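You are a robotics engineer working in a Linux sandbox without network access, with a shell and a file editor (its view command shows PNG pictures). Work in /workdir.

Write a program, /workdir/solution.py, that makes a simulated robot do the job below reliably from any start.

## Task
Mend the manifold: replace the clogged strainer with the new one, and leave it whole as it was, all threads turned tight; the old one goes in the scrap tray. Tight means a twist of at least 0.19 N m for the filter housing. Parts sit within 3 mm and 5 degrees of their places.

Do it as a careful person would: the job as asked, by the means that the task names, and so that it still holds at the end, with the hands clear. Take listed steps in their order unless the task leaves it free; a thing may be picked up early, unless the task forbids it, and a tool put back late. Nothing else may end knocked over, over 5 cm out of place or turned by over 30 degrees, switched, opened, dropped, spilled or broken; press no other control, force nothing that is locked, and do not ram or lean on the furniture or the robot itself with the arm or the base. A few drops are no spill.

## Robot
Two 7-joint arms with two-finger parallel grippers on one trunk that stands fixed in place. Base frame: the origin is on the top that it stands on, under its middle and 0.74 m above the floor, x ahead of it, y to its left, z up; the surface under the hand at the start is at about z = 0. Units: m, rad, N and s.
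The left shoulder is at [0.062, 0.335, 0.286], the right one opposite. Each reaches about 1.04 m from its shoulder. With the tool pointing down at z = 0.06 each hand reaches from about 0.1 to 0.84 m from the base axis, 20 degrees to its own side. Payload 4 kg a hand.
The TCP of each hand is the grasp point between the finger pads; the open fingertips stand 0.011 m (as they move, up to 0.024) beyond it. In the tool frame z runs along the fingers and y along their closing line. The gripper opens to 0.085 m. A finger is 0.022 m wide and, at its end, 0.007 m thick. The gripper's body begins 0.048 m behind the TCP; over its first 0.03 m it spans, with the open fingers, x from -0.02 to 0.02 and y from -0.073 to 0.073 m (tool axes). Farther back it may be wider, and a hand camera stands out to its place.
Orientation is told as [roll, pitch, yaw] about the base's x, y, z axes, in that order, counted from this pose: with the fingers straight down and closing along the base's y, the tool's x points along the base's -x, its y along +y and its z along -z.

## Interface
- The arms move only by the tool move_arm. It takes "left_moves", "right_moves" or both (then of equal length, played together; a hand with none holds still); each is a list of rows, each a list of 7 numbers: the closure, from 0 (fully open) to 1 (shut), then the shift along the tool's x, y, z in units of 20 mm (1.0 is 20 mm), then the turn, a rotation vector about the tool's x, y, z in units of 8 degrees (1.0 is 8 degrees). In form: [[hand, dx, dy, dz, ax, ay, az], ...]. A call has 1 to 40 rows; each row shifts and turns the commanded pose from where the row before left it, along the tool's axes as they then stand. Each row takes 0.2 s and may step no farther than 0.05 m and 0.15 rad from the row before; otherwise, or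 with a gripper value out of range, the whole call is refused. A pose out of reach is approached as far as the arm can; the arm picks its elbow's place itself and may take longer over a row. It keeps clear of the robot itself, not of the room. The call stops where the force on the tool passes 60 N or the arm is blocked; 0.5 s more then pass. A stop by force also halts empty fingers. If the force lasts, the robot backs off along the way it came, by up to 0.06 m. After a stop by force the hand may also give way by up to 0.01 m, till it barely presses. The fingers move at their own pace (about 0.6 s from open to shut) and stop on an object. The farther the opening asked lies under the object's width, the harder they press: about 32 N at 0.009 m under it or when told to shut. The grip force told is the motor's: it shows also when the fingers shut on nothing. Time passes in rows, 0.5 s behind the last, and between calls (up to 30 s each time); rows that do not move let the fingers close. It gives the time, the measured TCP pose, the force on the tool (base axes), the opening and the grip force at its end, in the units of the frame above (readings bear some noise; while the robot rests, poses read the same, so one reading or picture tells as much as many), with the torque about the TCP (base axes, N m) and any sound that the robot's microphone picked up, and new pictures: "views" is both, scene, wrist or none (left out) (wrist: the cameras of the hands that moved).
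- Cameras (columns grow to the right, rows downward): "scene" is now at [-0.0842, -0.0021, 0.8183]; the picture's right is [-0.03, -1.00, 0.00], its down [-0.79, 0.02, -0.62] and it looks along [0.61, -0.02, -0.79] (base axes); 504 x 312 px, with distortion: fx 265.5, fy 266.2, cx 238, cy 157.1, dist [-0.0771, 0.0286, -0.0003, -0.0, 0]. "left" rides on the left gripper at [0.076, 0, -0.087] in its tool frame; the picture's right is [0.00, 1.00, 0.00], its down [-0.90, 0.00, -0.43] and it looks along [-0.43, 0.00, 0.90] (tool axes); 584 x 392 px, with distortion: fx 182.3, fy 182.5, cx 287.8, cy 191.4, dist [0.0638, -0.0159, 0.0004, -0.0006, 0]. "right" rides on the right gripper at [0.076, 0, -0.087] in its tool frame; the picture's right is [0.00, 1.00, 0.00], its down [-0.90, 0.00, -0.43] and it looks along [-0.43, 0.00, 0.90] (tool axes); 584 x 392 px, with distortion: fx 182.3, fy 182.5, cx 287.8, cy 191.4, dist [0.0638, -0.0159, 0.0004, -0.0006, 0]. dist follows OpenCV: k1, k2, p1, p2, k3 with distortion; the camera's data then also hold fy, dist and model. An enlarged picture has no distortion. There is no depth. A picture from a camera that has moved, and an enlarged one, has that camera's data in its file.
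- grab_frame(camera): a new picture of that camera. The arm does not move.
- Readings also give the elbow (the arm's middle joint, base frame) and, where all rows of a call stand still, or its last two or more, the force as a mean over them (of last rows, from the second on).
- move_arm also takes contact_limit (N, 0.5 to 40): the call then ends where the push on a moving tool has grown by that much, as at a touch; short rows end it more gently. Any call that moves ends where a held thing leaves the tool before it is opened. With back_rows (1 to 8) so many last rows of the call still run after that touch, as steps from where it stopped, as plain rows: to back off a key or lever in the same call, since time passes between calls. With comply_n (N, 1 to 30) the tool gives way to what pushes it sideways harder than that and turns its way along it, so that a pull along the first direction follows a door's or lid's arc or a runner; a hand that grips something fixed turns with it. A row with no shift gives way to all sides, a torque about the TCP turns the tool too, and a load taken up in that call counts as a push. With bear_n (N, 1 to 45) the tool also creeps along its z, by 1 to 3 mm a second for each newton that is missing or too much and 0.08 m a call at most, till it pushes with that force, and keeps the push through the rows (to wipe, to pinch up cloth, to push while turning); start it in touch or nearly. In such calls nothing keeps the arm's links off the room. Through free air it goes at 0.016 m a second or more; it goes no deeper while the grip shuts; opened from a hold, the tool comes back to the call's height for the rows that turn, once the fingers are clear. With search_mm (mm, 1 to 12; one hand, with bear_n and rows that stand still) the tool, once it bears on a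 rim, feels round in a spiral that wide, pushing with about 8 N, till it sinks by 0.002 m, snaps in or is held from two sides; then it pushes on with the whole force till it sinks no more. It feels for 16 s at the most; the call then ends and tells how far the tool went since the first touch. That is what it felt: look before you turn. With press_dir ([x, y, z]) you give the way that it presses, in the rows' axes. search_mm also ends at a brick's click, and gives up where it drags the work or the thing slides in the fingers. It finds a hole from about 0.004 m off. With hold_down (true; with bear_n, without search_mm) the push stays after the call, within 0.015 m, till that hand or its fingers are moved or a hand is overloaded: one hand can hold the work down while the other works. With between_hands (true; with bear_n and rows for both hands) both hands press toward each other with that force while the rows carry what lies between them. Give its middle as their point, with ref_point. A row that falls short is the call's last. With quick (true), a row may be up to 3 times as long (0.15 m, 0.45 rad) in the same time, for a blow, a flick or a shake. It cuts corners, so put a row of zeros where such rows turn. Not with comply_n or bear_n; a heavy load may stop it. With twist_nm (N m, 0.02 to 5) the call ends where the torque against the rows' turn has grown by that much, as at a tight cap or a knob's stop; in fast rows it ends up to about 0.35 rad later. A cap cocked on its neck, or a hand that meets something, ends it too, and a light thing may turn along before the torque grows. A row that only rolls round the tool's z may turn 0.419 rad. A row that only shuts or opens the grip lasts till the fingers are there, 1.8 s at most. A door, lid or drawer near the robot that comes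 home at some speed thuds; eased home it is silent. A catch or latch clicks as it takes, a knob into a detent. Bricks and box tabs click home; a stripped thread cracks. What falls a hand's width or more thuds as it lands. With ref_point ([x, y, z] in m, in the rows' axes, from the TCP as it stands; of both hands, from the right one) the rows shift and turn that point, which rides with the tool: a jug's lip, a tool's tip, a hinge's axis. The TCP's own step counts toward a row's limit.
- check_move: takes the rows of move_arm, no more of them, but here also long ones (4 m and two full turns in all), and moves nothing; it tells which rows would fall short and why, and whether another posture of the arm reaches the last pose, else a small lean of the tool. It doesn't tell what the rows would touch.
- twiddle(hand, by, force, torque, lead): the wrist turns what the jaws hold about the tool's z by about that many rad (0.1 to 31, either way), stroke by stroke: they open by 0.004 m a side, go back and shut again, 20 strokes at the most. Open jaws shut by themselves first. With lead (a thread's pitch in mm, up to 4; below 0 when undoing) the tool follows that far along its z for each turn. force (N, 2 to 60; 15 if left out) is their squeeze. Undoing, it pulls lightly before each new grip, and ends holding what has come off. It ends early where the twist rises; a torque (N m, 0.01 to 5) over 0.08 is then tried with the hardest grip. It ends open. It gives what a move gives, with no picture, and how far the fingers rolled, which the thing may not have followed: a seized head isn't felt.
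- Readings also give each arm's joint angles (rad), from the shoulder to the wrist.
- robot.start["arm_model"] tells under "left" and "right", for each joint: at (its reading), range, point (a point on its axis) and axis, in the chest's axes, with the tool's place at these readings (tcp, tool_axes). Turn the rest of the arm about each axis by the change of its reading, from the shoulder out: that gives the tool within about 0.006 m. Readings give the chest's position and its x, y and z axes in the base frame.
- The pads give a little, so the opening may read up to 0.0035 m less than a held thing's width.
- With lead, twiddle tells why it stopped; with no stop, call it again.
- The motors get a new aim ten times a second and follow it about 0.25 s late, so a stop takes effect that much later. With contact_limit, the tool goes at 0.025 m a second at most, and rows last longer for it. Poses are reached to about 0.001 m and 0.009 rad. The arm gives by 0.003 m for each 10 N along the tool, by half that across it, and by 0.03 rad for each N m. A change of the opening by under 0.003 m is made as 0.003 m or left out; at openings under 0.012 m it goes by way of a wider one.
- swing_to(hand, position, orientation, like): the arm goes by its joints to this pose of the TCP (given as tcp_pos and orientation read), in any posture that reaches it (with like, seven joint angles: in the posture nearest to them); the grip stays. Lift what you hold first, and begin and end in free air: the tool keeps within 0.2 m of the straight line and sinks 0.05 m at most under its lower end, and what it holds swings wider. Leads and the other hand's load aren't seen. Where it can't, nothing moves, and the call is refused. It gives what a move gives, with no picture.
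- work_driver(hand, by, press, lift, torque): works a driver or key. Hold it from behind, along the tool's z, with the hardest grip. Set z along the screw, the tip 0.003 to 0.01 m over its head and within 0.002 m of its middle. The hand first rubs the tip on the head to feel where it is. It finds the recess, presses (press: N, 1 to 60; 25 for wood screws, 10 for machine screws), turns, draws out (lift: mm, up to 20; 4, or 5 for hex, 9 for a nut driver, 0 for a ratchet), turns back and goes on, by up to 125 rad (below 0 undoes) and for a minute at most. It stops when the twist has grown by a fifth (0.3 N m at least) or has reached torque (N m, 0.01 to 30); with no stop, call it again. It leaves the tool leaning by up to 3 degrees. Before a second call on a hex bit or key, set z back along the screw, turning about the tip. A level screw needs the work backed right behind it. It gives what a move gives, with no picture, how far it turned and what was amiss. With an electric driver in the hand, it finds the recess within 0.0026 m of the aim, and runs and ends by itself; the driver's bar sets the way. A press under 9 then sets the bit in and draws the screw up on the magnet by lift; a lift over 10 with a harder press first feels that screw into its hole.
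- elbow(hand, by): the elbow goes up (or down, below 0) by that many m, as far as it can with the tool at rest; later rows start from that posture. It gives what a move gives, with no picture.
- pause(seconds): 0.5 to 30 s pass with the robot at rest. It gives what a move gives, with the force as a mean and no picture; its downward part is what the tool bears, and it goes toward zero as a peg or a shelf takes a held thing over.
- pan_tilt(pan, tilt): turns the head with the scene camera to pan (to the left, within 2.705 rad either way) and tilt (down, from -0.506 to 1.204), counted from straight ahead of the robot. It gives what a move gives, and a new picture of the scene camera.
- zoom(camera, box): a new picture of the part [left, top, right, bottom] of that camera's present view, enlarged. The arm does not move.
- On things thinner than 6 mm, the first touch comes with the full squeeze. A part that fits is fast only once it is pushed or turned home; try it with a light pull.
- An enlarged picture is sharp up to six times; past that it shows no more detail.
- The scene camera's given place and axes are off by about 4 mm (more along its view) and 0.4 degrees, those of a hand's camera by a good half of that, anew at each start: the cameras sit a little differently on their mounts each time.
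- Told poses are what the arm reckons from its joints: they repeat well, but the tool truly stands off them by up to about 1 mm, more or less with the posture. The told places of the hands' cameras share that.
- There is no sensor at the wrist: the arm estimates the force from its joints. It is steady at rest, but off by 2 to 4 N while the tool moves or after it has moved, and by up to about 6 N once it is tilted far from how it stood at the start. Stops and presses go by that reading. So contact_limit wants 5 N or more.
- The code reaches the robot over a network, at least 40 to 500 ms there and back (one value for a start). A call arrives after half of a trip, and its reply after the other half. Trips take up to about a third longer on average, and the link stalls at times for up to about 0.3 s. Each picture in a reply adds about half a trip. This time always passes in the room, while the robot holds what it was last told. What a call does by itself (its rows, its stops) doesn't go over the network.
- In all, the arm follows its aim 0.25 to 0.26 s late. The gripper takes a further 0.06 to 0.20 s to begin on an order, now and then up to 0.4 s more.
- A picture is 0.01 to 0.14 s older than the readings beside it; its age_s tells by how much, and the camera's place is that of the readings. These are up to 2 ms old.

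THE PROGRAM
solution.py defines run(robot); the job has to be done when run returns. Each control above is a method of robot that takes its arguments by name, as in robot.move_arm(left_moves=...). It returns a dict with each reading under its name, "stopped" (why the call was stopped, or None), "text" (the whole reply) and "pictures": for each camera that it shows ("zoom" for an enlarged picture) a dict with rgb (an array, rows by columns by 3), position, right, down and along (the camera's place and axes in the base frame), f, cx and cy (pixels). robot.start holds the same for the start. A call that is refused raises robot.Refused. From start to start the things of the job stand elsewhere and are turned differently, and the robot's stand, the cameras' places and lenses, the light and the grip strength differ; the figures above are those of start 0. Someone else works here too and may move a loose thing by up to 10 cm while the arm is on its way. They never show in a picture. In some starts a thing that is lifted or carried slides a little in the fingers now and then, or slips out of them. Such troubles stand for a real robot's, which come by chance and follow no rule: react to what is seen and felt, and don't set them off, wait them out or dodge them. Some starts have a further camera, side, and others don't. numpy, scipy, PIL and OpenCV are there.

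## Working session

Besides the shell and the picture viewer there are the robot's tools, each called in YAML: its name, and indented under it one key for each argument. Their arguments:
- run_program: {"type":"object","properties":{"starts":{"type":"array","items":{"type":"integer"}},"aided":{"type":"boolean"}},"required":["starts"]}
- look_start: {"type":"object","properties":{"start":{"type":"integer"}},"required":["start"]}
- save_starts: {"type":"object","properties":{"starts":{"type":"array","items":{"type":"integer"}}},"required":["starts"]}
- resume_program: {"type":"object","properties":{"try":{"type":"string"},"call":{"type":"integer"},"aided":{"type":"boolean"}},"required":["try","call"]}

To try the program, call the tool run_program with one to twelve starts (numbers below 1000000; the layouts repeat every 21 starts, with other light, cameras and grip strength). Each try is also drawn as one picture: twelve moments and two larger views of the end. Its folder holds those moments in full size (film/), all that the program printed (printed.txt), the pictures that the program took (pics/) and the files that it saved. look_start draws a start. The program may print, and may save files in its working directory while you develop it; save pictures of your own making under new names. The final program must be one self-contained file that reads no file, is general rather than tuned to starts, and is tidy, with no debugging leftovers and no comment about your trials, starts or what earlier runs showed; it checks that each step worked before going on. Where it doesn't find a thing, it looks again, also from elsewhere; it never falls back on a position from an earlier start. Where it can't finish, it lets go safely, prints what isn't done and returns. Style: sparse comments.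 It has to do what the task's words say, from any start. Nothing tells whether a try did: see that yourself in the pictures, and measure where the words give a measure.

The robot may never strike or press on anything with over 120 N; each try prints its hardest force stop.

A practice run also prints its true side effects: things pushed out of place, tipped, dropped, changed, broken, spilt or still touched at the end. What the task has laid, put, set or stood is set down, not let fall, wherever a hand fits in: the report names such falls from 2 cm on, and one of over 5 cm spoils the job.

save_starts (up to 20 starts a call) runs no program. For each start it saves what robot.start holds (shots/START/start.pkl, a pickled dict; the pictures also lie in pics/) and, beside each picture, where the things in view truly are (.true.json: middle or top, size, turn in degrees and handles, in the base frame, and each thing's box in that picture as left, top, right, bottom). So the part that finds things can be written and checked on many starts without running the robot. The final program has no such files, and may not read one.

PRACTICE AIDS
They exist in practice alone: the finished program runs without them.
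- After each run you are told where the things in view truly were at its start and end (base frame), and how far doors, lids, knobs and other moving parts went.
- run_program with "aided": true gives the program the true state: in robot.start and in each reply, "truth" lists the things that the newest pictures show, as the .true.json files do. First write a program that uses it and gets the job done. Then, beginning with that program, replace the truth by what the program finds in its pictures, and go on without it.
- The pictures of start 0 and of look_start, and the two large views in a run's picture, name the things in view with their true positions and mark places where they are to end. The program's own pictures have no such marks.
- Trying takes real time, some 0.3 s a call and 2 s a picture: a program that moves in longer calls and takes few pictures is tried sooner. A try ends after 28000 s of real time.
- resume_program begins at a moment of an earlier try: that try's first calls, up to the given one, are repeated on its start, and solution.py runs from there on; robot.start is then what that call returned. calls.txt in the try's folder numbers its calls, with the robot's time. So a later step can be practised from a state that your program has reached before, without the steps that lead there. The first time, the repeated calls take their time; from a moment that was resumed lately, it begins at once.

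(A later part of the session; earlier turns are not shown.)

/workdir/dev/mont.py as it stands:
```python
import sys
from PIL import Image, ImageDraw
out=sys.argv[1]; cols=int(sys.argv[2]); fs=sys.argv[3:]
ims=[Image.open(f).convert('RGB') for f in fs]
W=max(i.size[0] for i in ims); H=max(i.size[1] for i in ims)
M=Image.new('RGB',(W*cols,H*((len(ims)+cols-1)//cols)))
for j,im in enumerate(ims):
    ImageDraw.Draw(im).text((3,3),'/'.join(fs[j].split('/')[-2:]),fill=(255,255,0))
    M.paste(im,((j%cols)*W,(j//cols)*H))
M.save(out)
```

View /workdir/m0.png

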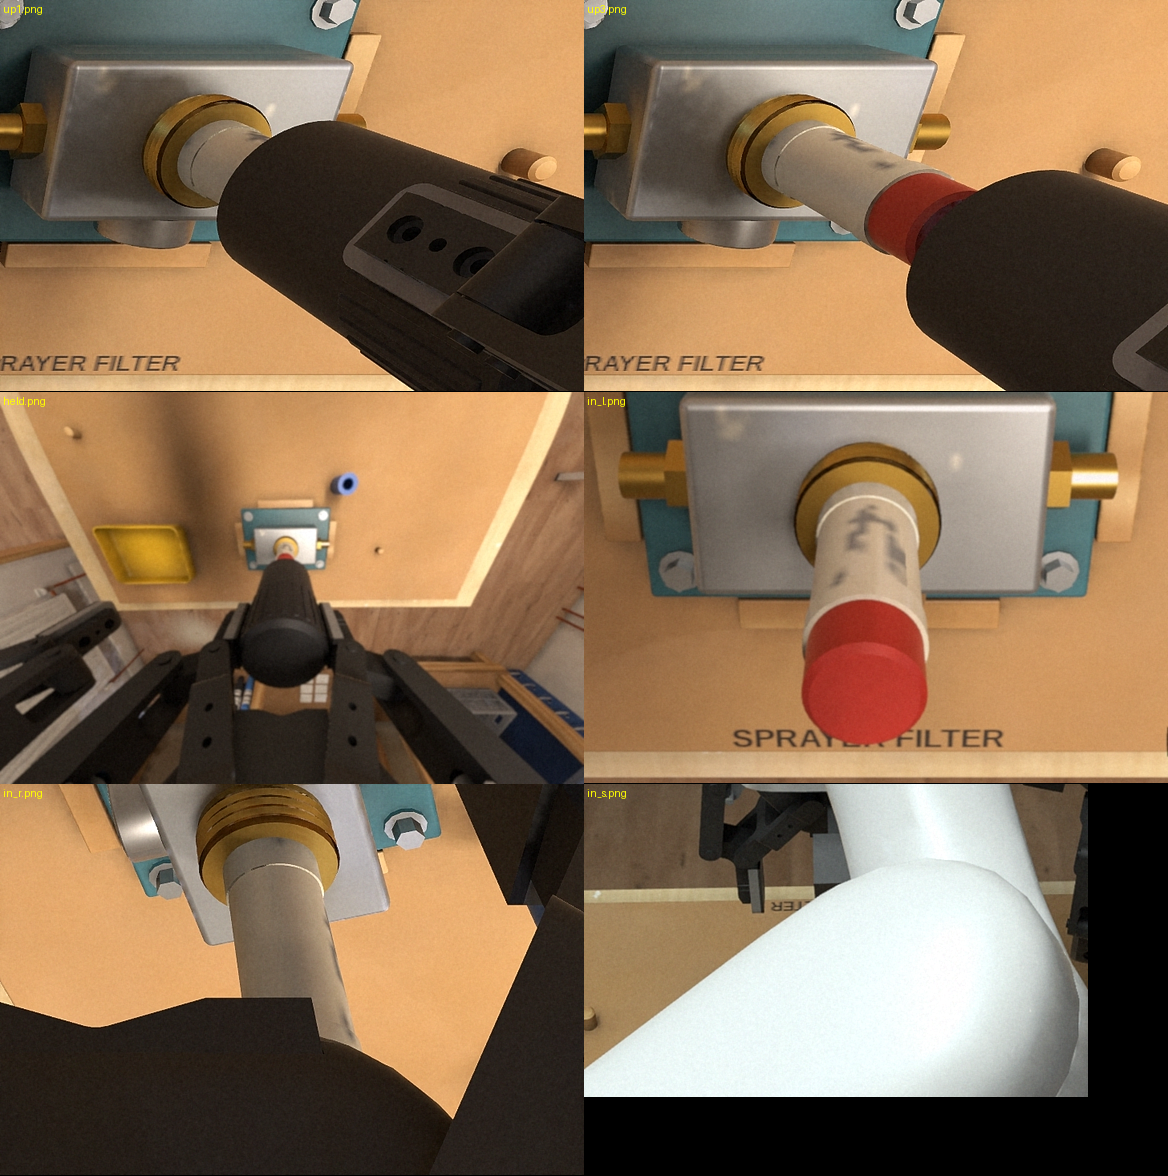

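```bash
cd /workdir && cat > dev/lib1.py <<'EOF'
import numpy as np, cv2, pickle
from scipy.spatial.transform import Rotation as Rot
R0 = np.diag([-1.0, 1.0, -1.0])
def rot(rpy): return Rot.from_euler('xyz', rpy).as_matrix() @ R0
def wrap(a): return (a+np.pi)%(2*np.pi)-np.pi
MID = {'left':2.4,'right':-2.4}
class Bot:
    def __init__(s, robot):
        s.r = robot; s.last = dict(robot.start); s.last2 = robot.start; s.grip = {'left':0.0,'right':0.0}; s.n=0
    def call(s, name, **kw):
        s.last2 = getattr(s.r, name)(**kw)
        if 'left_tcp_pos' in s.last2 or 'right_tcp_pos' in s.last2:
            s.last.update(s.last2)
        return s.last2
    def pose(s, h):
        return np.array(s.last[h+'_tcp_pos']), rot(s.last[h+'_orientation'])
    def yaw(s,h):
        y = s.last[h+'_orientation'][2]; q = s.last[h+'_joint angles'][6]
        g = MID[h]-q if h=='left' else MID[h]+q
        return g+wrap(y-g)
    def rows(s, h, p, yaw, step=0.03, turn=0.12, grip=None, rp=(0,0)):
        p0, Ra = s.pose(h)
        e0 = np.array([*s.last[h+'_orientation'][:2], s.yaw(h)])
        e1 = np.array([*rp, e0[2] if yaw is None else yaw])
        p = p0 if p is None else np.array(p,float)
        n = max(1, int(np.ceil(max(np.linalg.norm(p-p0)/step, np.linalg.norm(e1-e0)/turn))))
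        g = s.grip[h] if grip is None else grip
        s.grip[h] = g
        out = []
        for i in range(n):
            Ri = rot(e0+(e1-e0)*i/n); Rj = rot(e0+(e1-e0)*(i+1)/n)
            d = Ri.T @ (p-p0)/n
            out.append([g, *(d/0.02), *(Rot.from_matrix(Ri.T@Rj).as_rotvec()/np.radians(8))])
        return [[float(x) for x in r] for r in out]
    def go(s, h, p=None, yaw=None, step=0.03, turn=0.13, grip=None, rp=(0,0), rest=2, **kw):
        rows = s.rows(h, p, yaw, step, turn, grip, rp)
        rows += [[s.grip[h],0,0,0,0,0,0]]*rest
        for i in range(0, len(rows), 40):
            r = s.call('move_arm', **{h+'_moves': rows[i:i+40]}, **kw)
            if r['stopped']: print('STOP', r['stopped']); break
        return r
    def jaws(s,h,g):
        s.grip[h]=g
        return s.call('move_arm', **{h+'_moves':[[g,0,0,0,0,0,0]]})
    def show(s, h, tag=''):
        L = s.last
        print(tag, 't=%.1f'%L['time'], h, L[h+'_tcp_pos'], L[h+'_orientation'], 'F', L[h+'_ft_force'], 'T', L[h+'_wrist_torque'], 'w', L[h+'_gripper_width'], 'gf', L[h+'_gripper_force'], 'q', L[h+'_joint angles'], {k:v for k,v in s.last2.items() if not k.startswith(('left_','right_','chest','head')) and k not in('text','time','truth','pictures','arm_model') and v is not None})
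    def save(s, name, pic):
        cv2.imwrite(name+'.png', pic['rgb'][:,:,::-1])
        pickle.dump({'pic':pic,'truth':s.last2.get('truth'),'state':{k:v for k,v in s.last.items() if k!='pictures'}}, open(name+'.pkl','wb'))
    def frame(s, cam, name):
        p = s.call('grab_frame', camera=cam)['pictures'][cam]; s.save(name, p); return p
    def zoom(s, cam, box, name):
        p = s.call('zoom', camera=cam, box=[int(b) for b in box])['pictures']['zoom']; s.save(name, p); return p
def project(c, P):
    P = np.atleast_2d(P) - c['position']
    x = P@c['right']/(P@c['along']); y = P@c['down']/(P@c['along'])
    if c.get('dist') is not None:
        k1,k2,p1,p2,k3 = c['dist']; r2=x*x+y*y; k=1+k1*r2+k2*r2**2+k3*r2**3
        x,y = x*k+2*p1*x*y+p2*(r2+2*x*x), y*k+p1*(r2+2*y*y)+2*p2*x*y
    return np.c_[c['cx']+c['f']*x, c['cy']+c.get('fy',c['f'])*y]
def truth(b, *keys):
    for t in b.last2.get('truth',[]):
        if any(k in t['name'] for k in keys): print('      ', t['name'], t.get('centre'), 'yaw', t['yaw'], 'tilt', t.get('tilt'), t.get('foot_top_z'))
def zoomat(b, cam, P, w, name):
    p = b.call('grab_frame', camera=cam)['pictures'][cam]
    uv = project(p,[P])[0]
    return b.zoom(cam,[uv[0]-w,uv[1]-w*.67,uv[0]+w,uv[1]+w*.67],name)
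EOF
cat dev/lib1.py > solution.py; cat >> solution.py <<'EOF'
def run(robot):
    b = Bot(robot); L='left'
    b.go('right', [0.45,-0.3,0.3], 0)
    b.go(L, [0.53,0.0,0.22], 0); b.show(L)
    for i in range(3):
        b.call('pause',seconds=0.5); b.show(L,'pause')
    for d in ([0.0005,0,0],[0.0005,0,0],[0.0005,0,0],[-0.0005,0,0],[-0.0005,0,0],[-0.0005,0,0],[0,0.0003,0],[0,0.0003,0],[0,-0.0003,0],[0,-0.0003,0],[0,0,0],[0,0,0]):
        b.call('move_arm', left_moves=[[0,d[0]/0.02,d[1]/0.02,0,0,0,0],[0,0,0,0,0,0,0],[0,0,0,0,0,0,0]]); b.show(L,str(d))
    b.go(L, [0.53,0.0,0.142], 0, step=0.01); b.show(L)
    b.go(L, [0.53,0.0,0.142], 0, step=0.01); b.show(L)
    for i in range(3):
        r = b.call('twiddle', hand=L, by=-30, force=30, torque=1.0, lead=-3); b.show(L)
        if b.last['left_gripper_force']>5: break
    b.grip[L]=1
    b.go(L, [0.53,0,0.26], None, step=0.008); b.show(L)
    b.go(L, [0.42,0.25,0.26], 0); b.show(L)
    b.go(L, [0.42,0.25,0.11], 0); b.show(L)
    b.go(L, [0.42,0.25,0.085], 0, step=0.003, contact_limit=6); b.show(L)
    b.jaws(L,0)
    b.go(L, [0.42,0.25,0.22], 0); b.show(L)
    b.go(L, [0.53,0.0,0.2], 0, grip=0.4); b.show(L)
    b.go('right', [0.53,-0.18,0.15], 0); b.show('right')
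    b.go(L, [0.53,0.0,0.16], 0, step=0.01); b.show(L)
    zoomat(b,'right',[0.53,0,0.14],50,'a0')
    b.jaws(L,1); b.show(L)
    zoomat(b,'right',[0.53,0,0.14],50,'a1')
    b.frame(L,'a2')
EOF
```

```text
(no output)
```

run_program:
  starts: [0]
  aided: true

```text
start 0: the program crashed; ended at 269 s after 34 calls; force stops 0; side effects: none; picture: runs/005_start0/film.png
truly, at the start (base frame, m): new strainer middle [0.444, 0.085, 0.046], turned -51.0 degrees; filter housing middle [0.53, 0.0, 0.114], turned 90.0 degrees; manifold scrap top [0.55, -0.24, 0.022], turned 90.0 degrees; scrap tray middle [0.55, -0.24, 0.033], turned 90.0 degrees; sprayer manifold middle [0.53, 0.0, 0.082], turned 90.0 degrees; leaflet middle [0.183, -0.012, 0.133], turned 94.0 degrees; sprayer filter board middle [0.49, 0.0, 0.016], turned 90.0 degrees
truly, at the end (base frame, m): new strainer middle [0.444, 0.085, 0.046], turned -51.0 degrees; filter retainer middle [0.53, 0.0, 0.144], turned 91.0 degrees; filter housing middle [0.423, 0.251, 0.066], turned -79.0 degrees; clogged strainer middle [0.529, 0.0, 0.108], turned 90.0 degrees; manifold scrap top [0.55, -0.24, 0.022], turned 90.0 degrees; sprayer manifold middle [0.53, 0.0, 0.082], turned 91.0 degrees; scrap tray middle [0.55, -0.24, 0.033], turned 90.0 degrees; sprayer filter board middle [0.49, 0.0, 0.016], turned 90.0 degrees; leaflet middle [0.183, -0.012, 0.133], turned 94.0 degrees
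, 0.691, 2.653] {'stopped': "stopped in row 2 (left hand): the force on the tool changed by as much as was asked; the commanded pose now lies on the row's line, as far along as the tool got", "left joints allow a turn about the tool's z of": [1.396, -6.283], 'stopped in row 2 (left hand)': "the force on the tool changed by as much as was asked; the commanded pose now lies on the row's line, as far along as the tool got"}
 t=259.5 left [0.4196, 0.2493, 0.2206] [0.004, 0.0, -0.003] F [1.4, 0.3, -1.6] T [0.18, 0.29, -0.04] w 0.0852 gf 0.0 q [-0.162, 0.281, -0.48, 1.866, 0.154, 1.031, 2.765] {"left joints allow a turn about the tool's z of": [1.396, -6.283]}
 t=262.8 left [0.5299, 0.0004, 0.2007] [-0.003, -0.001, -0.003] F [-0.2, -1.0, 1.6] T [0.5, -0.19, -0.11] w 0.0511 gf 0.1 q [0.401, 0.75, -0.424, 1.157, 0.293, 1.29, 2.34] {"left joints allow a turn about the tool's z of": [1.047, -6.109]}
 t=265.5 right [0.5296, -0.1801, 0.15] [0.0, 0.0, 0.0] F [-0.1, 1.7, 3.0] T [-0.33, 0.0, 0.07] w 0.0852 gf 0.0 q [-0.065, 0.675, -0.614, 1.566, 0.431, 1.038, 2.477] {"right joints allow a turn about the tool's z of": [6.283, -1.047]}
 t=267.9 left [0.5301, -0.0005, 0.1599] [-0.002, 0.002, 0.005] F [1.0, -0.4, -1.9] T [0.16, 0.22, -0.12] w 0.0511 gf 0.0 q [0.401, 0.791, -0.415, 1.22, 0.311, 1.192, 2.316] {"left joints allow a turn about the tool's z of": [1.047, -6.109]}
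Traceback (most recent call last):
  File "solution.py", line 92, in run
    zoomat(b,'right',[0.53,0,0.14],50,'a0')
    ~~~~~~^^^^^^^^^^^^^^^^^^^^^^^^^^^^^^^^^
  File "solution.py", line 68, in zoomat
    return b.zoom(cam,[uv[0]-w,uv[1]-w*.67,uv[0]+w,uv[1]+w*.67],name)
           ~~~~~~^^^^^^^^^^^^^^^^^^^^^^^^^^^^^^^^^^^^^^^^^^^^^^^^^^^^
  File "solution.py", line 54, in zoom
    p = s.call('zoom', camera=cam, box=[int(b) for b in box])['pictures']['zoom']; s.save(name, p); return p
        ~~~~~~^^^^^^^^^^^^^^^^^^^^^^^^^^^^^^^^^^^^^^^^^^^^^^^
  File "solution.py", line 11, in call
    s.last2 = getattr(s.r, name)(**kw)
              ~~~~~~~~~~~~~~~~~~^^^^^^
Refused: 627 is not a number from 0 to 584
```

```bash
cd /workdir/runs/005_start0 && cat printed.txt | sed -e "s/\"[a-z]* joints allow a turn about the tool's z of\"/allow/" | cut -c1-330 | head -40; cat calls.txt | tail -18
```

```text
 t=5.2 left [0.5302, 0.0007, 0.2195] [0.0, 0.0, 0.002] F [-1.1, 0.8, 0.6] T [0.04, -0.09, -0.15] w 0.0852 gf 0.1 q [0.459, 0.721, -0.309, 1.122, 0.208, 1.326, 2.396] {allow: [0.873, -6.109]}
pause t=6.7 left [0.5301, 0.0008, 0.2196] [-0.002, 0.0, 0.002] F [-1.1, 0.9, 0.6] T [0.04, -0.1, -0.15] w 0.0852 gf 0.0 q [0.459, 0.719, -0.309, 1.124, 0.208, 1.326, 2.396] {}
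pause t=8.1 left [0.5301, 0.0008, 0.2196] [-0.002, 0.0, 0.002] F [-1.1, 0.9, 0.6] T [0.03, -0.1, -0.15] w 0.0852 gf 0.1 q [0.459, 0.719, -0.309, 1.124, 0.208, 1.326, 2.396] {}
pause t=9.5 left [0.5301, 0.0008, 0.2196] [-0.002, 0.0, 0.002] F [-1.1, 0.8, 0.6] T [0.04, -0.09, -0.15] w 0.0852 gf 0.1 q [0.459, 0.719, -0.309, 1.124, 0.208, 1.326, 2.396] {}
[0.0005, 0, 0] t=11.1 left [0.5301, 0.0008, 0.2196] [-0.002, 0.0, 0.002] F [-1.1, 0.8, 0.7] T [0.04, -0.1, -0.15] w 0.0852 gf 0.0 q [0.459, 0.719, -0.309, 1.124, 0.208, 1.326, 2.396] {allow: [0.873, -6.109]}
[0.0005, 0, 0] t=12.6 left [0.5291, 0.0006, 0.2198] [-0.002, 0.0, 0.002] F [0.5, 0.7, 0.8] T [-0.06, 0.24, -0.26] w 0.0852 gf 0.0 q [0.459, 0.717, -0.309, 1.127, 0.208, 1.325, 2.395] {allow: [0.873, -6.109]}
[0.0005, 0, 0] t=14.1 left [0.5291, 0.0006, 0.2197] [-0.002, 0.0, 0.002] F [0.6, 0.8, 0.9] T [-0.07, 0.24, -0.26] w 0.0852 gf 0.0 q [0.459, 0.717, -0.309, 1.127, 0.208, 1.325, 2.395] {allow: [0.873, -6.109]}
[-0.0005, 0, 0] t=15.5 left [0.5291, 0.0006, 0.2197] [-0.002, 0.0, 0.002] F [0.6, 0.8, 0.8] T [-0.08, 0.25, -0.26] w 0.0852 gf 0.1 q [0.459, 0.717, -0.309, 1.127, 0.208, 1.325, 2.395] {allow: [0.873, -6.109]}
[-0.0005, 0, 0] t=17.1 left [0.5301, 0.0009, 0.2195] [-0.002, 0.0, 0.002] F [0.7, 1.7, 1.3] T [-0.17, 0.22, -0.28] w 0.0852 gf 0.1 q [0.459, 0.719, -0.309, 1.124, 0.208, 1.326, 2.396] {allow: [0.873, -6.109]}
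[-0.0005, 0, 0] t=18.6 left [0.5301, 0.0009, 0.2197] [-0.002, 0.0, 0.002] F [0.7, 1.7, 1.3] T [-0.18, 0.22, -0.29] w 0.0852 gf 0.1 q [0.459, 0.719, -0.309, 1.124, 0.208, 1.326, 2.396] {allow: [0.873, -6.109]}
[0, 0.0003, 0] t=20.1 left [0.5301, 0.0009, 0.2196] [-0.002, 0.0, 0.002] F [0.7, 1.7, 1.3] T [-0.17, 0.22, -0.29] w 0.0852 gf 0.1 q [0.459, 0.719, -0.309, 1.124, 0.208, 1.326, 2.395] {allow: [0.873, -6.109]}
[0, 0.0003, 0] t=21.6 left [0.5301, 0.0009, 0.2196] [-0.002, 0.0, 0.002] F [0.7, 1.7, 1.3] T [-0.17, 0.23, -0.29] w 0.0852 gf 0.0 q [0.459, 0.719, -0.309, 1.124, 0.208, 1.326, 2.395] {allow: [0.873, -6.109]}
[0, -0.0003, 0] t=23.1 left [0.5301, 0.0009, 0.2196] [-0.002, 0.0, 0.002] F [0.7, 1.7, 1.3] T [-0.17, 0.22, -0.28] w 0.0852 gf 0.0 q [0.459, 0.719, -0.309, 1.124, 0.208, 1.326, 2.395] {allow: [0.873, -6.109]}
[0, -0.0003, 0] t=24.6 left [0.5301, 0.0009, 0.2196] [-0.002, 0.0, 0.002] F [0.7, 1.7, 1.3] T [-0.16, 0.23, -0.28] w 0.0852 gf 0.0 q [0.459, 0.719, -0.309, 1.124, 0.208, 1.326, 2.396] {allow: [0.873, -6.109]}
[0, 0, 0] t=26.1 left [0.5301, 0.0009, 0.2196] [-0.002, 0.0, 0.002] F [0.7, 1.7, 1.3] T [-0.15, 0.22, -0.29] w 0.0852 gf 0.1 q [0.459, 0.719, -0.309, 1.124, 0.208, 1.326, 2.396] {allow: [0.873, -6.109]}
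[0, 0, 0] t=27.7 left [0.5301, 0.0009, 0.2196] [-0.002, 0.0, 0.002] F [0.7, 1.7, 1.3] T [-0.16, 0.22, -0.29] w 0.0852 gf 0.0 q [0.459, 0.719, -0.309, 1.124, 0.208, 1.326, 2.395] {allow: [0.873, -6.109]}
 t=30.7 left [0.5302, 0.0004, 0.1422] [-0.002, 0.0, 0.002] F [2.4, 2.4, -0.6] T [-0.16, 0.25, -0.06] w 0.0852 gf 0.1 q [0.468, 0.787, -0.278, 1.251, 0.216, 1.131, 2.382] {allow: [1.047, -6.283]}
 t=32.1 left [0.5302, 0.0004, 0.1424] [-0.002, 0.0, 0.002] F [2.4, 2.4, -0.7] T [-0.17, 0.25, -0.07] w 0.0852 gf 0.1 q [0.468, 0.787, -0.278, 1.251, 0.216, 1.131, 2.382] {allow: [1.047, -6.283]}
 t=96.8 left [0.5303, -0.0001, 0.1487] [-0.009, 0.005, -0.874] F [2.5, 1.3, -2.8] T [-0.19, 0.26, -0.05] w 0.0715 gf 0.1 q [0.953, 0.834, 0.7, 1.257, -0.534, 1.241, -2.51] {'fingers rolled': -14.835, 'strokes': 5}
 t=174.6 left [0.5325, -0.0015, 0.1563] [0.0, 0.003, -0.553] F [2.1, 1.2, -1.4] T [0.0, 0.21, -0.09] w 0.0725 gf 0.0 q [0.939, 0.822, 0.668, 1.237, -0.499, 1.248, -2.861] {'fingers rolled': -12.915, 'strokes': 5}
 t=236.9 left [0.5284, 0.0012, 0.1628] [-0.002, 0.0, -0.604] F [1.0, 0.7, 0.1] T [0.1, 0.0, -0.09] w 0.0713 gf 0.2 q [0.925, 0.792, 0.628, 1.255, -0.459, 1.236, -2.831] {'fingers rolled': -9.425, 'strokes': 4}
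 t=240.8 left [0.5302, -0.0, 0.2607] [-0.002, -0.004, -0.599] F [1.5, 0.1, -4.8] T [0.28, -0.02, -0.3] w 0.0475 gf 30.9 q [0.908, 0.719, 0.654, 1.059, -0.417, 1.482, -2.889] {allow: [6.283, -0.175]}
 t=252.0 left [0.4207, 0.2503, 0.2623] [0.002, 0.004, 0.004] F [1.6, 0.7, -2.6] T [0.26, 0.08, -0.07] w 0.0473 gf 30.1 q [-0.15, 0.229, -0.45, 1.775, 0.11, 1.166, 2.805] {allow: [1.396, -6.109]}
 t=254.5 left [0.4213, 0.2506, 0.1118] [0.002, -0.004, -0.005] F [2.2, 2.8, 6.0] T [-0.02, 0.33, -0.38] w 0.0473 gf 30.0 q [-0.073, 0.464, -0.389, 2.037, 0.278, 0.686, 2.653] {allow: [1.396, -6.283]}
STOP stopped in row 2 (left hand): the force on the tool changed by as much as was asked; the commanded pose now lies on the row's line, as far along as the tool got
 t=255.8 left [0.4209, 0.2505, 0.1119] [0.004, 0.0, -0.005] F [1.6, 1.5, 2.2] T [0.04, 0.41, -0.32] w 0.0473 gf 30.8 q [-0.075, 0.466, -0.391, 2.035, 0.278, 0.691, 2.653] {'stopped': "stopped in row 2 (left hand): the force on the tool changed by as much as was asked; the commanded pose now lies on the row's line, as far along a
 t=259.5 left [0.4196, 0.2493, 0.2206] [0.004, 0.0, -0.003] F [1.4, 0.3, -1.6] T [0.18, 0.29, -0.04] w 0.0852 gf 0.0 q [-0.162, 0.281, -0.48, 1.866, 0.154, 1.031, 2.765] {allow: [1.396, -6.283]}
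 t=262.8 left [0.5299, 0.0004, 0.2007] [-0.003, -0.001, -0.003] F [-0.2, -1.0, 1.6] T [0.5, -0.19, -0.11] w 0.0511 gf 0.1 q [0.401, 0.75, -0.424, 1.157, 0.293, 1.29, 2.34] {allow: [1.047, -6.109]}
 t=265.5 right [0.5296, -0.1801, 0.15] [0.0, 0.0, 0.0] F [-0.1, 1.7, 3.0] T [-0.33, 0.0, 0.07] w 0.0852 gf 0.0 q [-0.065, 0.675, -0.614, 1.566, 0.431, 1.038, 2.477] {allow: [6.283, -1.047]}
 t=267.9 left [0.5301, -0.0005, 0.1599] [-0.002, 0.002, 0.005] F [1.0, -0.4, -1.9] T [0.16, 0.22, -0.12] w 0.0511 gf 0.0 q [0.401, 0.791, -0.415, 1.22, 0.311, 1.192, 2.316] {allow: [1.047, -6.109]}
Traceback (most recent call last):
  File "solution.py", line 92, in run
    zoomat(b,'right',[0.53,0,0.14],50,'a0')
    ~~~~~~^^^^^^^^^^^^^^^^^^^^^^^^^^^^^^^^^
  File "solution.py", line 68, in zoomat
    return b.zoom(cam,[uv[0]-w,uv[1]-w*.67,uv[0]+w,uv[1]+w*.67],name)
16 26.1 s move_arm
17 27.7 s move_arm
18 30.7 s move_arm
19 32.1 s move_arm
20 96.8 s twiddle
21 174.6 s twiddle
22 236.9 s twiddle
23 240.8 s move_arm
24 249.9 s move_arm
25 252.0 s move_arm
26 254.5 s move_arm
27 255.8 s move_arm
28 257.4 s move_arm
29 259.5 s move_arm
30 262.8 s move_arm
31 265.5 s move_arm
32 267.9 s move_arm
33 268.4 s grab_frame
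```

```bash
cd /workdir && python3 - <<'EOF'
s=open('dev/lib1.py').read()
s=s.replace("""    return b.zoom(cam,[uv[0]-w""","""    H,W = p['rgb'].shape[:2]
    uv = np.clip(uv,[w,w*.67],[W-w,H-w*.67])
    return b.zoom(cam,[uv[0]-w""")
s=s.replace("if not k.startswith(('left_','right_','chest','head'))","if not k.startswith(('left_','right_','chest','head','stopped in')) and 'allow' not in k")
open('dev/lib1.py','w').write(s)
EOF
cat dev/lib1.py > solution.py; cat >> solution.py <<'EOF'
def run(robot):
    b = Bot(robot); L='left'; b.grip[L]=0.4
    b.go('right', [0.53,-0.20,0.22], 0); b.show('right')
    zoomat(b,'right',[0.53,0,0.14],50,'a0')
    b.jaws(L,1); b.show(L)
    zoomat(b,'right',[0.53,0,0.14],50,'a1')
    b.frame(L,'a2')
    zoomat(b,L,[0.53,0,0.14],50,'a3')
    for i in range(14):
        b.call('move_arm', left_moves=[[1,0,0,-0.05,0,0,0],[1,0,0,0,0,0,0],[1,0,0,0,0,0,0]]); b.show(L); truth(b,'retainer','clogged','sprayer man')
        if b.last['left_ft_force'][2]<-16: break
    zoomat(b,'right',[0.53,0,0.14],50,'a4');truth(b,'retainer','clogged','sprayer man')
    zoomat(b,L,[0.53,0,0.14],50,'a5')
EOF
```

```text
(no output)
```

resume_program:
  try: "005_start0"
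  call: 32
  aided: true

```text
start 0: the program ran to its end; ended at 301 s after 27 calls; force stops 0; side effects: manifold retainer is still touched; picture: runs/006_start0/film.png
truly, at the start (base frame, m): new strainer middle [0.444, 0.085, 0.046], turned -51.0 degrees; filter housing middle [0.53, 0.0, 0.114], turned 90.0 degrees; manifold scrap top [0.55, -0.24, 0.022], turned 90.0 degrees; scrap tray middle [0.55, -0.24, 0.033], turned 90.0 degrees; sprayer manifold middle [0.53, 0.0, 0.082], turned 90.0 degrees; leaflet middle [0.183, -0.012, 0.133], turned 94.0 degrees; sprayer filter board middle [0.49, 0.0, 0.016], turned 90.0 degrees
truly, at the end (base frame, m): new strainer middle [0.444, 0.085, 0.046], turned -51.0 degrees; filter retainer middle [0.53, 0.0, 0.157], turned 91.0 degrees; filter housing middle [0.423, 0.251, 0.066], turned -79.0 degrees; clogged strainer middle [0.53, 0.0, 0.108], turned 90.0 degrees; manifold scrap top [0.55, -0.24, 0.022], turned 90.0 degrees; sprayer manifold middle [0.53, 0.0, 0.082], turned 91.0 degrees; sprayer filter board middle [0.49, 0.0, 0.016], turned 90.0 degrees; scrap tray middle [0.55, -0.24, 0.033], turned 90.0 degrees; leaflet middle [0.183, -0.012, 0.133], turned 94.0 degrees
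1.8, -1.3] T [-0.08, 0.16, -0.12] w 0.024 gf 31.6 q [0.401, 0.782, -0.419, 1.21, 0.307, 1.211, 2.318] {}
       filter retainer [0.53, 0.0, 0.152] yaw 91.0 tilt 0 [0.144, 0.16]
       clogged strainer [0.53, 0.0, 0.108] yaw 90.0 tilt 0 [0.08, 0.135]
       sprayer manifold [0.53, 0.0, 0.082] yaw 91.0 tilt 0 [0.018, 0.146]
 t=292.4 left [0.5301, 0.0003, 0.1695] [-0.001, 0.002, 0.005] F [1.7, 1.3, -1.4] T [0.01, 0.11, -0.16] w 0.024 gf 31.9 q [0.401, 0.78, -0.419, 1.208, 0.307, 1.215, 2.32] {}
       filter retainer [0.53, 0.0, 0.153] yaw 91.0 tilt 0 [0.145, 0.161]
       clogged strainer [0.53, 0.0, 0.108] yaw 90.0 tilt 0 [0.08, 0.135]
       sprayer manifold [0.53, 0.0, 0.082] yaw 91.0 tilt 0 [0.018, 0.146]
 t=293.9 left [0.5302, 0.0, 0.1702] [-0.001, 0.002, 0.005] F [1.8, 1.8, -0.7] T [-0.08, 0.13, -0.14] w 0.024 gf 31.6 q [0.4, 0.78, -0.419, 1.206, 0.307, 1.216, 2.32] {}
       filter retainer [0.53, 0.0, 0.154] yaw 91.0 tilt 0 [0.146, 0.162]
       clogged strainer [0.53, 0.0, 0.108] yaw 90.0 tilt 0 [0.08, 0.135]
       sprayer manifold [0.53, 0.0, 0.082] yaw 91.0 tilt 0 [0.018, 0.146]
 t=295.4 left [0.5301, 0.0001, 0.1713] [-0.001, 0.002, 0.005] F [1.5, 1.4, -1.2] T [-0.01, 0.13, -0.15] w 0.024 gf 31.9 q [0.4, 0.778, -0.419, 1.204, 0.307, 1.218, 2.32] {}
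       filter retainer [0.53, 0.0, 0.155] yaw 91.0 tilt 0 [0.147, 0.163]
       clogged strainer [0.53, 0.0, 0.108] yaw 90.0 tilt 0 [0.08, 0.135]
       sprayer manifold [0.53, 0.0, 0.082] yaw 91.0 tilt 0 [0.018, 0.146]
 t=296.9 left [0.5302, 0.0001, 0.1723] [-0.001, 0.002, 0.005] F [1.3, 1.4, -0.9] T [-0.02, 0.16, -0.15] w 0.024 gf 31.4 q [0.4, 0.778, -0.419, 1.203, 0.305, 1.222, 2.32] {}
       filter retainer [0.53, 0.0, 0.156] yaw 91.0 tilt 0 [0.148, 0.164]
       clogged strainer [0.53, 0.0, 0.108] yaw 90.0 tilt 0 [0.08, 0.135]
       sprayer manifold [0.53, 0.0, 0.082] yaw 91.0 tilt 0 [0.018, 0.146]
 t=298.4 left [0.53, -0.0, 0.174] [-0.001, 0.002, 0.005] F [1.2, 2.2, -1.7] T [-0.19, 0.09, -0.2] w 0.024 gf 31.3 q [0.4, 0.777, -0.421, 1.201, 0.305, 1.225, 2.321] {}
       filter retainer [0.53, 0.0, 0.158] yaw 91.0 tilt 0 [0.149, 0.166]
       clogged strainer [0.53, 0.0, 0.108] yaw 90.0 tilt 0 [0.08, 0.135]
       sprayer manifold [0.53, 0.0, 0.082] yaw 91.0 tilt 0 [0.018, 0.146]
       filter retainer [0.53, 0.0, 0.157] yaw 91.0 tilt 0 [0.149, 0.166]
       clogged strainer [0.53, 0.0, 0.108] yaw 90.0 tilt 0 [0.08, 0.135]
       sprayer manifold [0.53, 0.0, 0.082] yaw 91.0 tilt 0 [0.018, 0.146]
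```

```bash
cd /workdir/runs/006_start0 && cut -c1-250 printed.txt; python3 ../../dev/mont.py ../../m0.png 2 a?.png
```

```text
 t=269.9 right [0.5301, -0.2002, 0.2198] [0.0, 0.0, 0.0] F [-1.2, 0.2, -0.5] T [0.01, -0.07, -0.11] w 0.0852 gf 0.0 q [-0.133, 0.586, -0.661, 1.473, 0.372, 1.208, 2.562] {}
 t=272.7 left [0.53, -0.0001, 0.1602] [-0.001, 0.002, 0.005] F [1.1, 1.1, -1.4] T [0.07, 0.18, -0.11] w 0.024 gf 31.7 q [0.403, 0.791, -0.414, 1.22, 0.311, 1.194, 2.316] {}
 t=277.9 left [0.53, -0.0001, 0.1602] [-0.001, 0.002, 0.005] F [1.9, 0.0, -3.8] T [0.05, 0.17, -0.11] w 0.024 gf 31.8 q [0.401, 0.791, -0.415, 1.22, 0.311, 1.194, 2.316] {}
       filter retainer [0.53, 0.0, 0.144] yaw 91.0 tilt 0 [0.135, 0.152]
       clogged strainer [0.529, 0.0, 0.108] yaw 90.0 tilt 0 [0.08, 0.135]
       sprayer manifold [0.53, 0.0, 0.082] yaw 91.0 tilt 0 [0.018, 0.146]
 t=280.2 left [0.53, 0.0, 0.1619] [-0.001, 0.002, 0.005] F [2.0, 2.2, -0.6] T [-0.15, 0.24, -0.1] w 0.024 gf 32.0 q [0.401, 0.789, -0.415, 1.218, 0.309, 1.197, 2.316] {'heard': 'pop'}
       filter retainer [0.53, 0.0, 0.145] yaw 91.0 tilt 0 [0.137, 0.154]
       clogged strainer [0.53, 0.0, 0.108] yaw 90.0 tilt 0 [0.08, 0.135]
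       sprayer manifold [0.53, 0.0, 0.082] yaw 91.0 tilt 0 [0.018, 0.146]
 t=281.8 left [0.5301, 0.0001, 0.163] [-0.001, 0.002, 0.005] F [1.7, 1.7, -1.0] T [-0.02, 0.16, -0.19] w 0.024 gf 31.6 q [0.401, 0.787, -0.415, 1.216, 0.309, 1.199, 2.316] {}
       filter retainer [0.53, 0.0, 0.146] yaw 91.0 tilt 0 [0.138, 0.155]
       clogged strainer [0.53, 0.0, 0.108] yaw 90.0 tilt 0 [0.08, 0.135]
       sprayer manifold [0.53, 0.0, 0.082] yaw 91.0 tilt 0 [0.018, 0.146]
 t=283.3 left [0.53, 0.0001, 0.1637] [-0.001, 0.002, 0.005] F [0.9, 1.2, -1.6] T [-0.02, 0.05, -0.16] w 0.024 gf 32.0 q [0.401, 0.785, -0.417, 1.215, 0.309, 1.201, 2.316] {}
       filter retainer [0.53, 0.0, 0.147] yaw 91.0 tilt 0 [0.139, 0.156]
       clogged strainer [0.53, 0.0, 0.108] yaw 90.0 tilt 0 [0.08, 0.135]
       sprayer manifold [0.53, 0.0, 0.082] yaw 91.0 tilt 0 [0.018, 0.146]
 t=284.8 left [0.5302, 0.0003, 0.1648] [-0.001, 0.002, 0.005] F [1.5, 0.9, -2.1] T [0.05, 0.09, -0.12] w 0.024 gf 31.7 q [0.401, 0.785, -0.417, 1.215, 0.309, 1.203, 2.318] {}
       filter retainer [0.53, 0.0, 0.148] yaw 91.0 tilt 0 [0.14, 0.157]
       clogged strainer [0.53, 0.0, 0.108] yaw 90.0 tilt 0 [0.08, 0.135]
       sprayer manifold [0.53, 0.0, 0.082] yaw 91.0 tilt 0 [0.018, 0.146]
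 t=286.3 left [0.53, 0.0001, 0.1658] [-0.001, 0.002, 0.005] F [1.6, 0.6, -1.7] T [0.09, 0.07, -0.13] w 0.024 gf 31.5 q [0.401, 0.784, -0.417, 1.213, 0.309, 1.206, 2.318] {}
       filter retainer [0.53, 0.0, 0.149] yaw 91.0 tilt 0 [0.141, 0.157]
       clogged strainer [0.53, 0.0, 0.108] yaw 90.0 tilt 0 [0.08, 0.135]
       sprayer manifold [0.53, 0.0, 0.082] yaw 91.0 tilt 0 [0.018, 0.146]
 t=287.8 left [0.53, 0.0002, 0.1664] [-0.001, 0.002, 0.005] F [2.4, 1.4, -2.1] T [-0.06, 0.16, -0.15] w 0.024 gf 31.8 q [0.401, 0.784, -0.417, 1.211, 0.309, 1.208, 2.318] {}
       filter retainer [0.53, 0.0, 0.15] yaw 91.0 tilt 0 [0.142, 0.158]
       clogged strainer [0.53, 0.0, 0.108] yaw 90.0 tilt 0 [0.08, 0.135]
       sprayer manifold [0.53, 0.0, 0.082] yaw 91.0 tilt 0 [0.018, 0.146]
 t=289.4 left [0.5301, -0.0, 0.1673] [-0.001, 0.002, 0.005] F [2.7, 1.2, -1.4] T [-0.06, 0.24, -0.11] w 0.024 gf 30.9 q [0.401, 0.782, -0.417, 1.21, 0.307, 1.21, 2.318] {}
       filter retainer [0.53, 0.0, 0.151] yaw 91.0 tilt 0 [0.143, 0.159]
       clogged strainer [0.53, 0.0, 0.108] yaw 90.0 tilt 0 [0.08, 0.135]
       sprayer manifold [0.53, 0.0, 0.082] yaw 91.0 tilt 0 [0.018, 0.146]
 t=290.9 left [0.5301, 0.0001, 0.1684] [-0.001, 0.002, 0.005] F [2.1, 1.8, -1.3] T [-0.08, 0.16, -0.12] w 0.024 gf 31.6 q [0.401, 0.782, -0.419, 1.21, 0.307, 1.211, 2.318] {}
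       filter retainer [0.53, 0.0, 0.152] yaw 91.0 tilt 0 [0.144, 0.16]
       clogged strainer [0.53, 0.0, 0.108] yaw 90.0 tilt 0 [0.08, 0.135]
       sprayer manifold [0.53, 0.0, 0.082] yaw 91.0 tilt 0 [0.018, 0.146]
 t=292.4 left [0.5301, 0.0003, 0.1695] [-0.001, 0.002, 0.005] F [1.7, 1.3, -1.4] T [0.01, 0.11, -0.16] w 0.024 gf 31.9 q [0.401, 0.78, -0.419, 1.208, 0.307, 1.215, 2.32] {}
       filter retainer [0.53, 0.0, 0.153] yaw 91.0 tilt 0 [0.145, 0.161]
       clogged strainer [0.53, 0.0, 0.108] yaw 90.0 tilt 0 [0.08, 0.135]
       sprayer manifold [0.53, 0.0, 0.082] yaw 91.0 tilt 0 [0.018, 0.146]
 t=293.9 left [0.5302, 0.0, 0.1702] [-0.001, 0.002, 0.005] F [1.8, 1.8, -0.7] T [-0.08, 0.13, -0.14] w 0.024 gf 31.6 q [0.4, 0.78, -0.419, 1.206, 0.307, 1.216, 2.32] {}
       filter retainer [0.53, 0.0, 0.154] yaw 91.0 tilt 0 [0.146, 0.162]
       clogged strainer [0.53, 0.0, 0.108] yaw 90.0 tilt 0 [0.08, 0.135]
       sprayer manifold [0.53, 0.0, 0.082] yaw 91.0 tilt 0 [0.018, 0.146]
 t=295.4 left [0.5301, 0.0001, 0.1713] [-0.001, 0.002, 0.005] F [1.5, 1.4, -1.2] T [-0.01, 0.13, -0.15] w 0.024 gf 31.9 q [0.4, 0.778, -0.419, 1.204, 0.307, 1.218, 2.32] {}
       filter retainer [0.53, 0.0, 0.155] yaw 91.0 tilt 0 [0.147, 0.163]
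       clogged strainer [0.53, 0.0, 0.108] yaw 90.0 tilt 0 [0.08, 0.135]
       sprayer manifold [0.53, 0.0, 0.082] yaw 91.0 tilt 0 [0.018, 0.146]
 t=296.9 left [0.5302, 0.0001, 0.1723] [-0.001, 0.002, 0.005] F [1.3, 1.4, -0.9] T [-0.02, 0.16, -0.15] w 0.024 gf 31.4 q [0.4, 0.778, -0.419, 1.203, 0.305, 1.222, 2.32] {}
       filter retainer [0.53, 0.0, 0.156] yaw 91.0 tilt 0 [0.148, 0.164]
       clogged strainer [0.53, 0.0, 0.108] yaw 90.0 tilt 0 [0.08, 0.135]
       sprayer manifold [0.53, 0.0, 0.082] yaw 91.0 tilt 0 [0.018, 0.146]
 t=298.4 left [0.53, -0.0, 0.174] [-0.001, 0.002, 0.005] F [1.2, 2.2, -1.7] T [-0.19, 0.09, -0.2] w 0.024 gf 31.3 q [0.4, 0.777, -0.421, 1.201, 0.305, 1.225, 2.321] {}
       filter retainer [0.53, 0.0, 0.158] yaw 91.0 tilt 0 [0.149, 0.166]
       clogged strainer [0.53, 0.0, 0.108] yaw 90.0 tilt 0 [0.08, 0.135]
       sprayer manifold [0.53, 0.0, 0.082] yaw 91.0 tilt 0 [0.018, 0.146]
       filter retainer [0.53, 0.0, 0.157] yaw 91.0 tilt 0 [0.149, 0.166]
       clogged strainer [0.53, 0.0, 0.108] yaw 90.0 tilt 0 [0.08, 0.135]
       sprayer manifold [0.53, 0.0, 0.082] yaw 91.0 tilt 0 [0.018, 0.146]
```

View /workdir/m0.png

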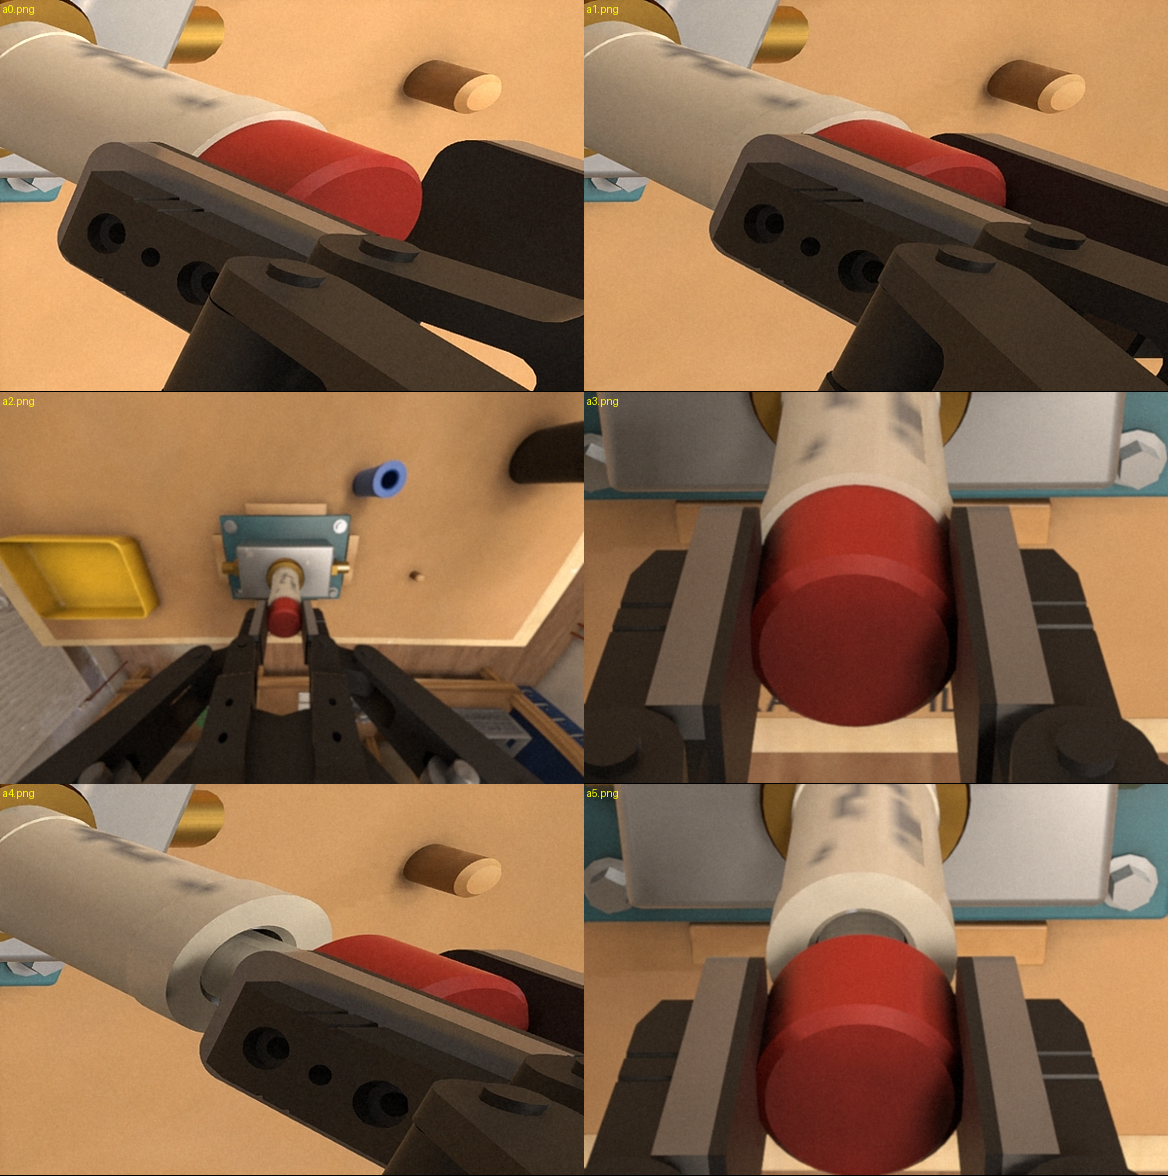

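```bash
cd /workdir && cat > dev/aided1.py <<'EOF'
KEYS=('retainer','clogged','sprayer man','housing','new')
def T(b,name,cams=('scene','left','right')):
    for c in cams:
        b.call('grab_frame',camera=c)
        for t in b.last2.get('truth',[]):
            if name in t['name']: return t
def snap(b,h,P,w,name):
    b.n+=1
    zoomat(b,h,P,w,'%02d_%s'%(b.n,name)); 
def row(g,dz=0,az=0): return [g,0,0,dz/0.02,0,0,az/np.radians(8)]
def mv(b,h,rows,**kw): return b.call('move_arm',**{h+'_moves':rows},**kw)
def lift(b,h,dz,step=0.01):
    p=b.pose(h)[0]; b.go(h,p+[0,0,dz],None,step=step); b.show(h,'lift')
def setdown(b,h,xy,z,zc,open_):
    b.go(h,[*xy,zc],0); b.show(h,'carry')
    b.go(h,[*xy,z+0.012],0); b.show(h,'low')
    b.go(h,[*xy,z-0.006],0,step=0.0015,contact_limit=5); b.show(h,'down')
    b.jaws(h,open_); b.go(h,[*xy,z+0.08],0)
def pick(b,h,name,dz,open_):
    t=T(b,name); c=t['centre']; top=t['foot_top_z'][1]
    b.go(h,[c[0],c[1],max(b.pose(h)[0][2],top+0.06)],0,grip=open_)
    b.go(h,[c[0],c[1],top+0.05],0,grip=open_)
    snap(b,h,[c[0],c[1],top-0.02],50,'pre_'+name)
    t2=T(b,name,(h,'scene')); print(t,t2); c=t2['centre']
    b.go(h,[c[0],c[1],top+0.05],0)
    b.go(h,[c[0],c[1],top+dz],0,step=0.01); b.jaws(h,1); b.show(h,'grip '+name)
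    snap(b,h,[c[0],c[1],top-0.02],60,'grip_'+name); truth(b,name)
def inhand(b,h,name):
    p=b.pose(h)[0]; snap(b,h,p-[0,0,0.025],60,'held_'+name); b.show(h,'held'); truth(b,name)
def run(robot):
    b = Bot(robot); L='left'; R='right'; X,Y=0.53,0.0
    b.go(L,[0.45,0.28,0.3],0)
    b.go(R,[X,Y,0.3],0,grip=0.15)
    b.go(R,[X,Y,0.22],0); snap(b,R,[X,Y,0.14],60,'h0')
    b.go(R,[X,Y,0.22],-np.pi); snap(b,R,[X,Y,0.14],60,'h180')
    A=-4.4; S=4.17
    b.go(R,[X,Y,0.142],A,step=0.015); b.show(R)
    z=0.142
    for i in range(8):
        b.jaws(R,1); b.show(R,'shut')
        if i==0:
            for k in range(8):
                mv(b,R,[row(1,0,-0.02)]); b.show(R,'break')
            mv(b,R,[row(1,-0.003*0.149/6.283,-0.149)]*27+[row(1)]*2)
        else: mv(b,R,[row(1,-0.003*0.149/6.283,-0.149)]*28+[row(1)]*2)
        b.show(R,'stroke'); z0=b.pose(R)[0][2]
        mv(b,R,[row(1,-0.001)]*3+[row(1)]*2); b.show(R,'pull')
        b.call('grab_frame',camera=R); truth(b,'housing','sprayer man')
        if b.pose(R)[0][2]-z0>0.002 and i>2: break
        mv(b,R,[row(1,0.001)]*3)
        b.jaws(R,0.2)
        mv(b,R,[row(0.2,0,0.417)]*10+[row(0.2)]*2); b.show(R,'back')
    zg=b.pose(R)[0][2]-0.003
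    lift(b,R,0.085); inhand(b,R,'housing')
    setdown(b,R,[0.42,-0.19],0.094,0.245,0.1)
    b.go(R,[0.42,-0.19,0.22],0)
    pick(b,R,'retainer',0.01,0.4); lift(b,R,0.025,0.004); inhand(b,R,'retainer')
    setdown(b,R,[0.42,-0.08],0.0445,0.19,0.4)
    b.go(R,[0.42,-0.08,0.2],0)
    pick(b,R,'clogged',-0.002,0.4); lift(b,R,0.078); inhand(b,R,'clogged')
    setdown(b,R,[0.55,-0.24],0.075,0.21,0.4)
    b.go(R,[0.47,-0.25,0.25],0)
    pick(b,L,'new',-0.002,0.4); lift(b,L,0.14); inhand(b,L,'new')
    b.go(L,[X-0.02,Y,0.215],0); snap(b,L,[X,Y,0.146],40,'post')
    b.go(L,[X,Y,0.21],0); inhand(b,L,'new')
    b.go(L,[X,Y,0.185],0,step=0.002,contact_limit=6); b.show(L,'enter')
    b.go(L,[X,Y,0.128],0,step=0.003,contact_limit=6); b.show(L,'home'); inhand(b,L,'new')
    b.jaws(L,0.4); lift(b,L,0.08); b.go(L,[0.45,0.28,0.3],0)
    pick(b,R,'retainer',0.01,0.4); lift(b,R,0.14); inhand(b,R,'retainer')
    b.go(R,[X-0.02,Y,0.19],0); snap(b,R,[X,Y,0.146],40,'post')
    b.go(R,[X,Y,0.18],0); inhand(b,R,'retainer')
    for i in range(25):
        mv(b,R,[row(1,0.001 if i>8 else 0.0015),row(1),row(1)]); b.show(R,'press')
        if b.last['right_ft_force'][2]>22: break
    inhand(b,R,'retainer')
    b.jaws(R,0.4); lift(b,R,0.06)
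    pick(b,R,'housing',-0.02,0.1); lift(b,R,0.15); inhand(b,R,'housing')
    b.go(R,[X,Y,0.243],-0.2); inhand(b,R,'housing')
    b.go(R,[X,Y,0.165],-0.2,step=0.004,contact_limit=6); b.show(R,'over')
    b.go(R,[X,Y,0.145],-0.2,step=0.001,contact_limit=6); b.show(R,'rest'); inhand(b,R,'housing')
    for i in range(8):
        mv(b,R,[row(1,0.003*0.149/6.283,0.149)]*28+[row(1)]*2,twist_nm=0.25); b.show(R,'stroke')
        st=b.last['stopped']
        b.call('grab_frame',camera=R); truth(b,'housing','sprayer man')
        if st: break
        b.jaws(R,0.2)
        mv(b,R,[row(0.2,0,-0.417)]*10+[row(0.2)]*2); b.show(R,'back')
        b.jaws(R,1); b.show(R,'shut')
    b.jaws(R,0.1); b.show(R,'open'); lift(b,R,0.08)
    b.call('grab_frame',camera=R); truth(b,*KEYS)
EOF
cat dev/lib1.py dev/aided1.py > solution.py
```

```text
(no output)
```

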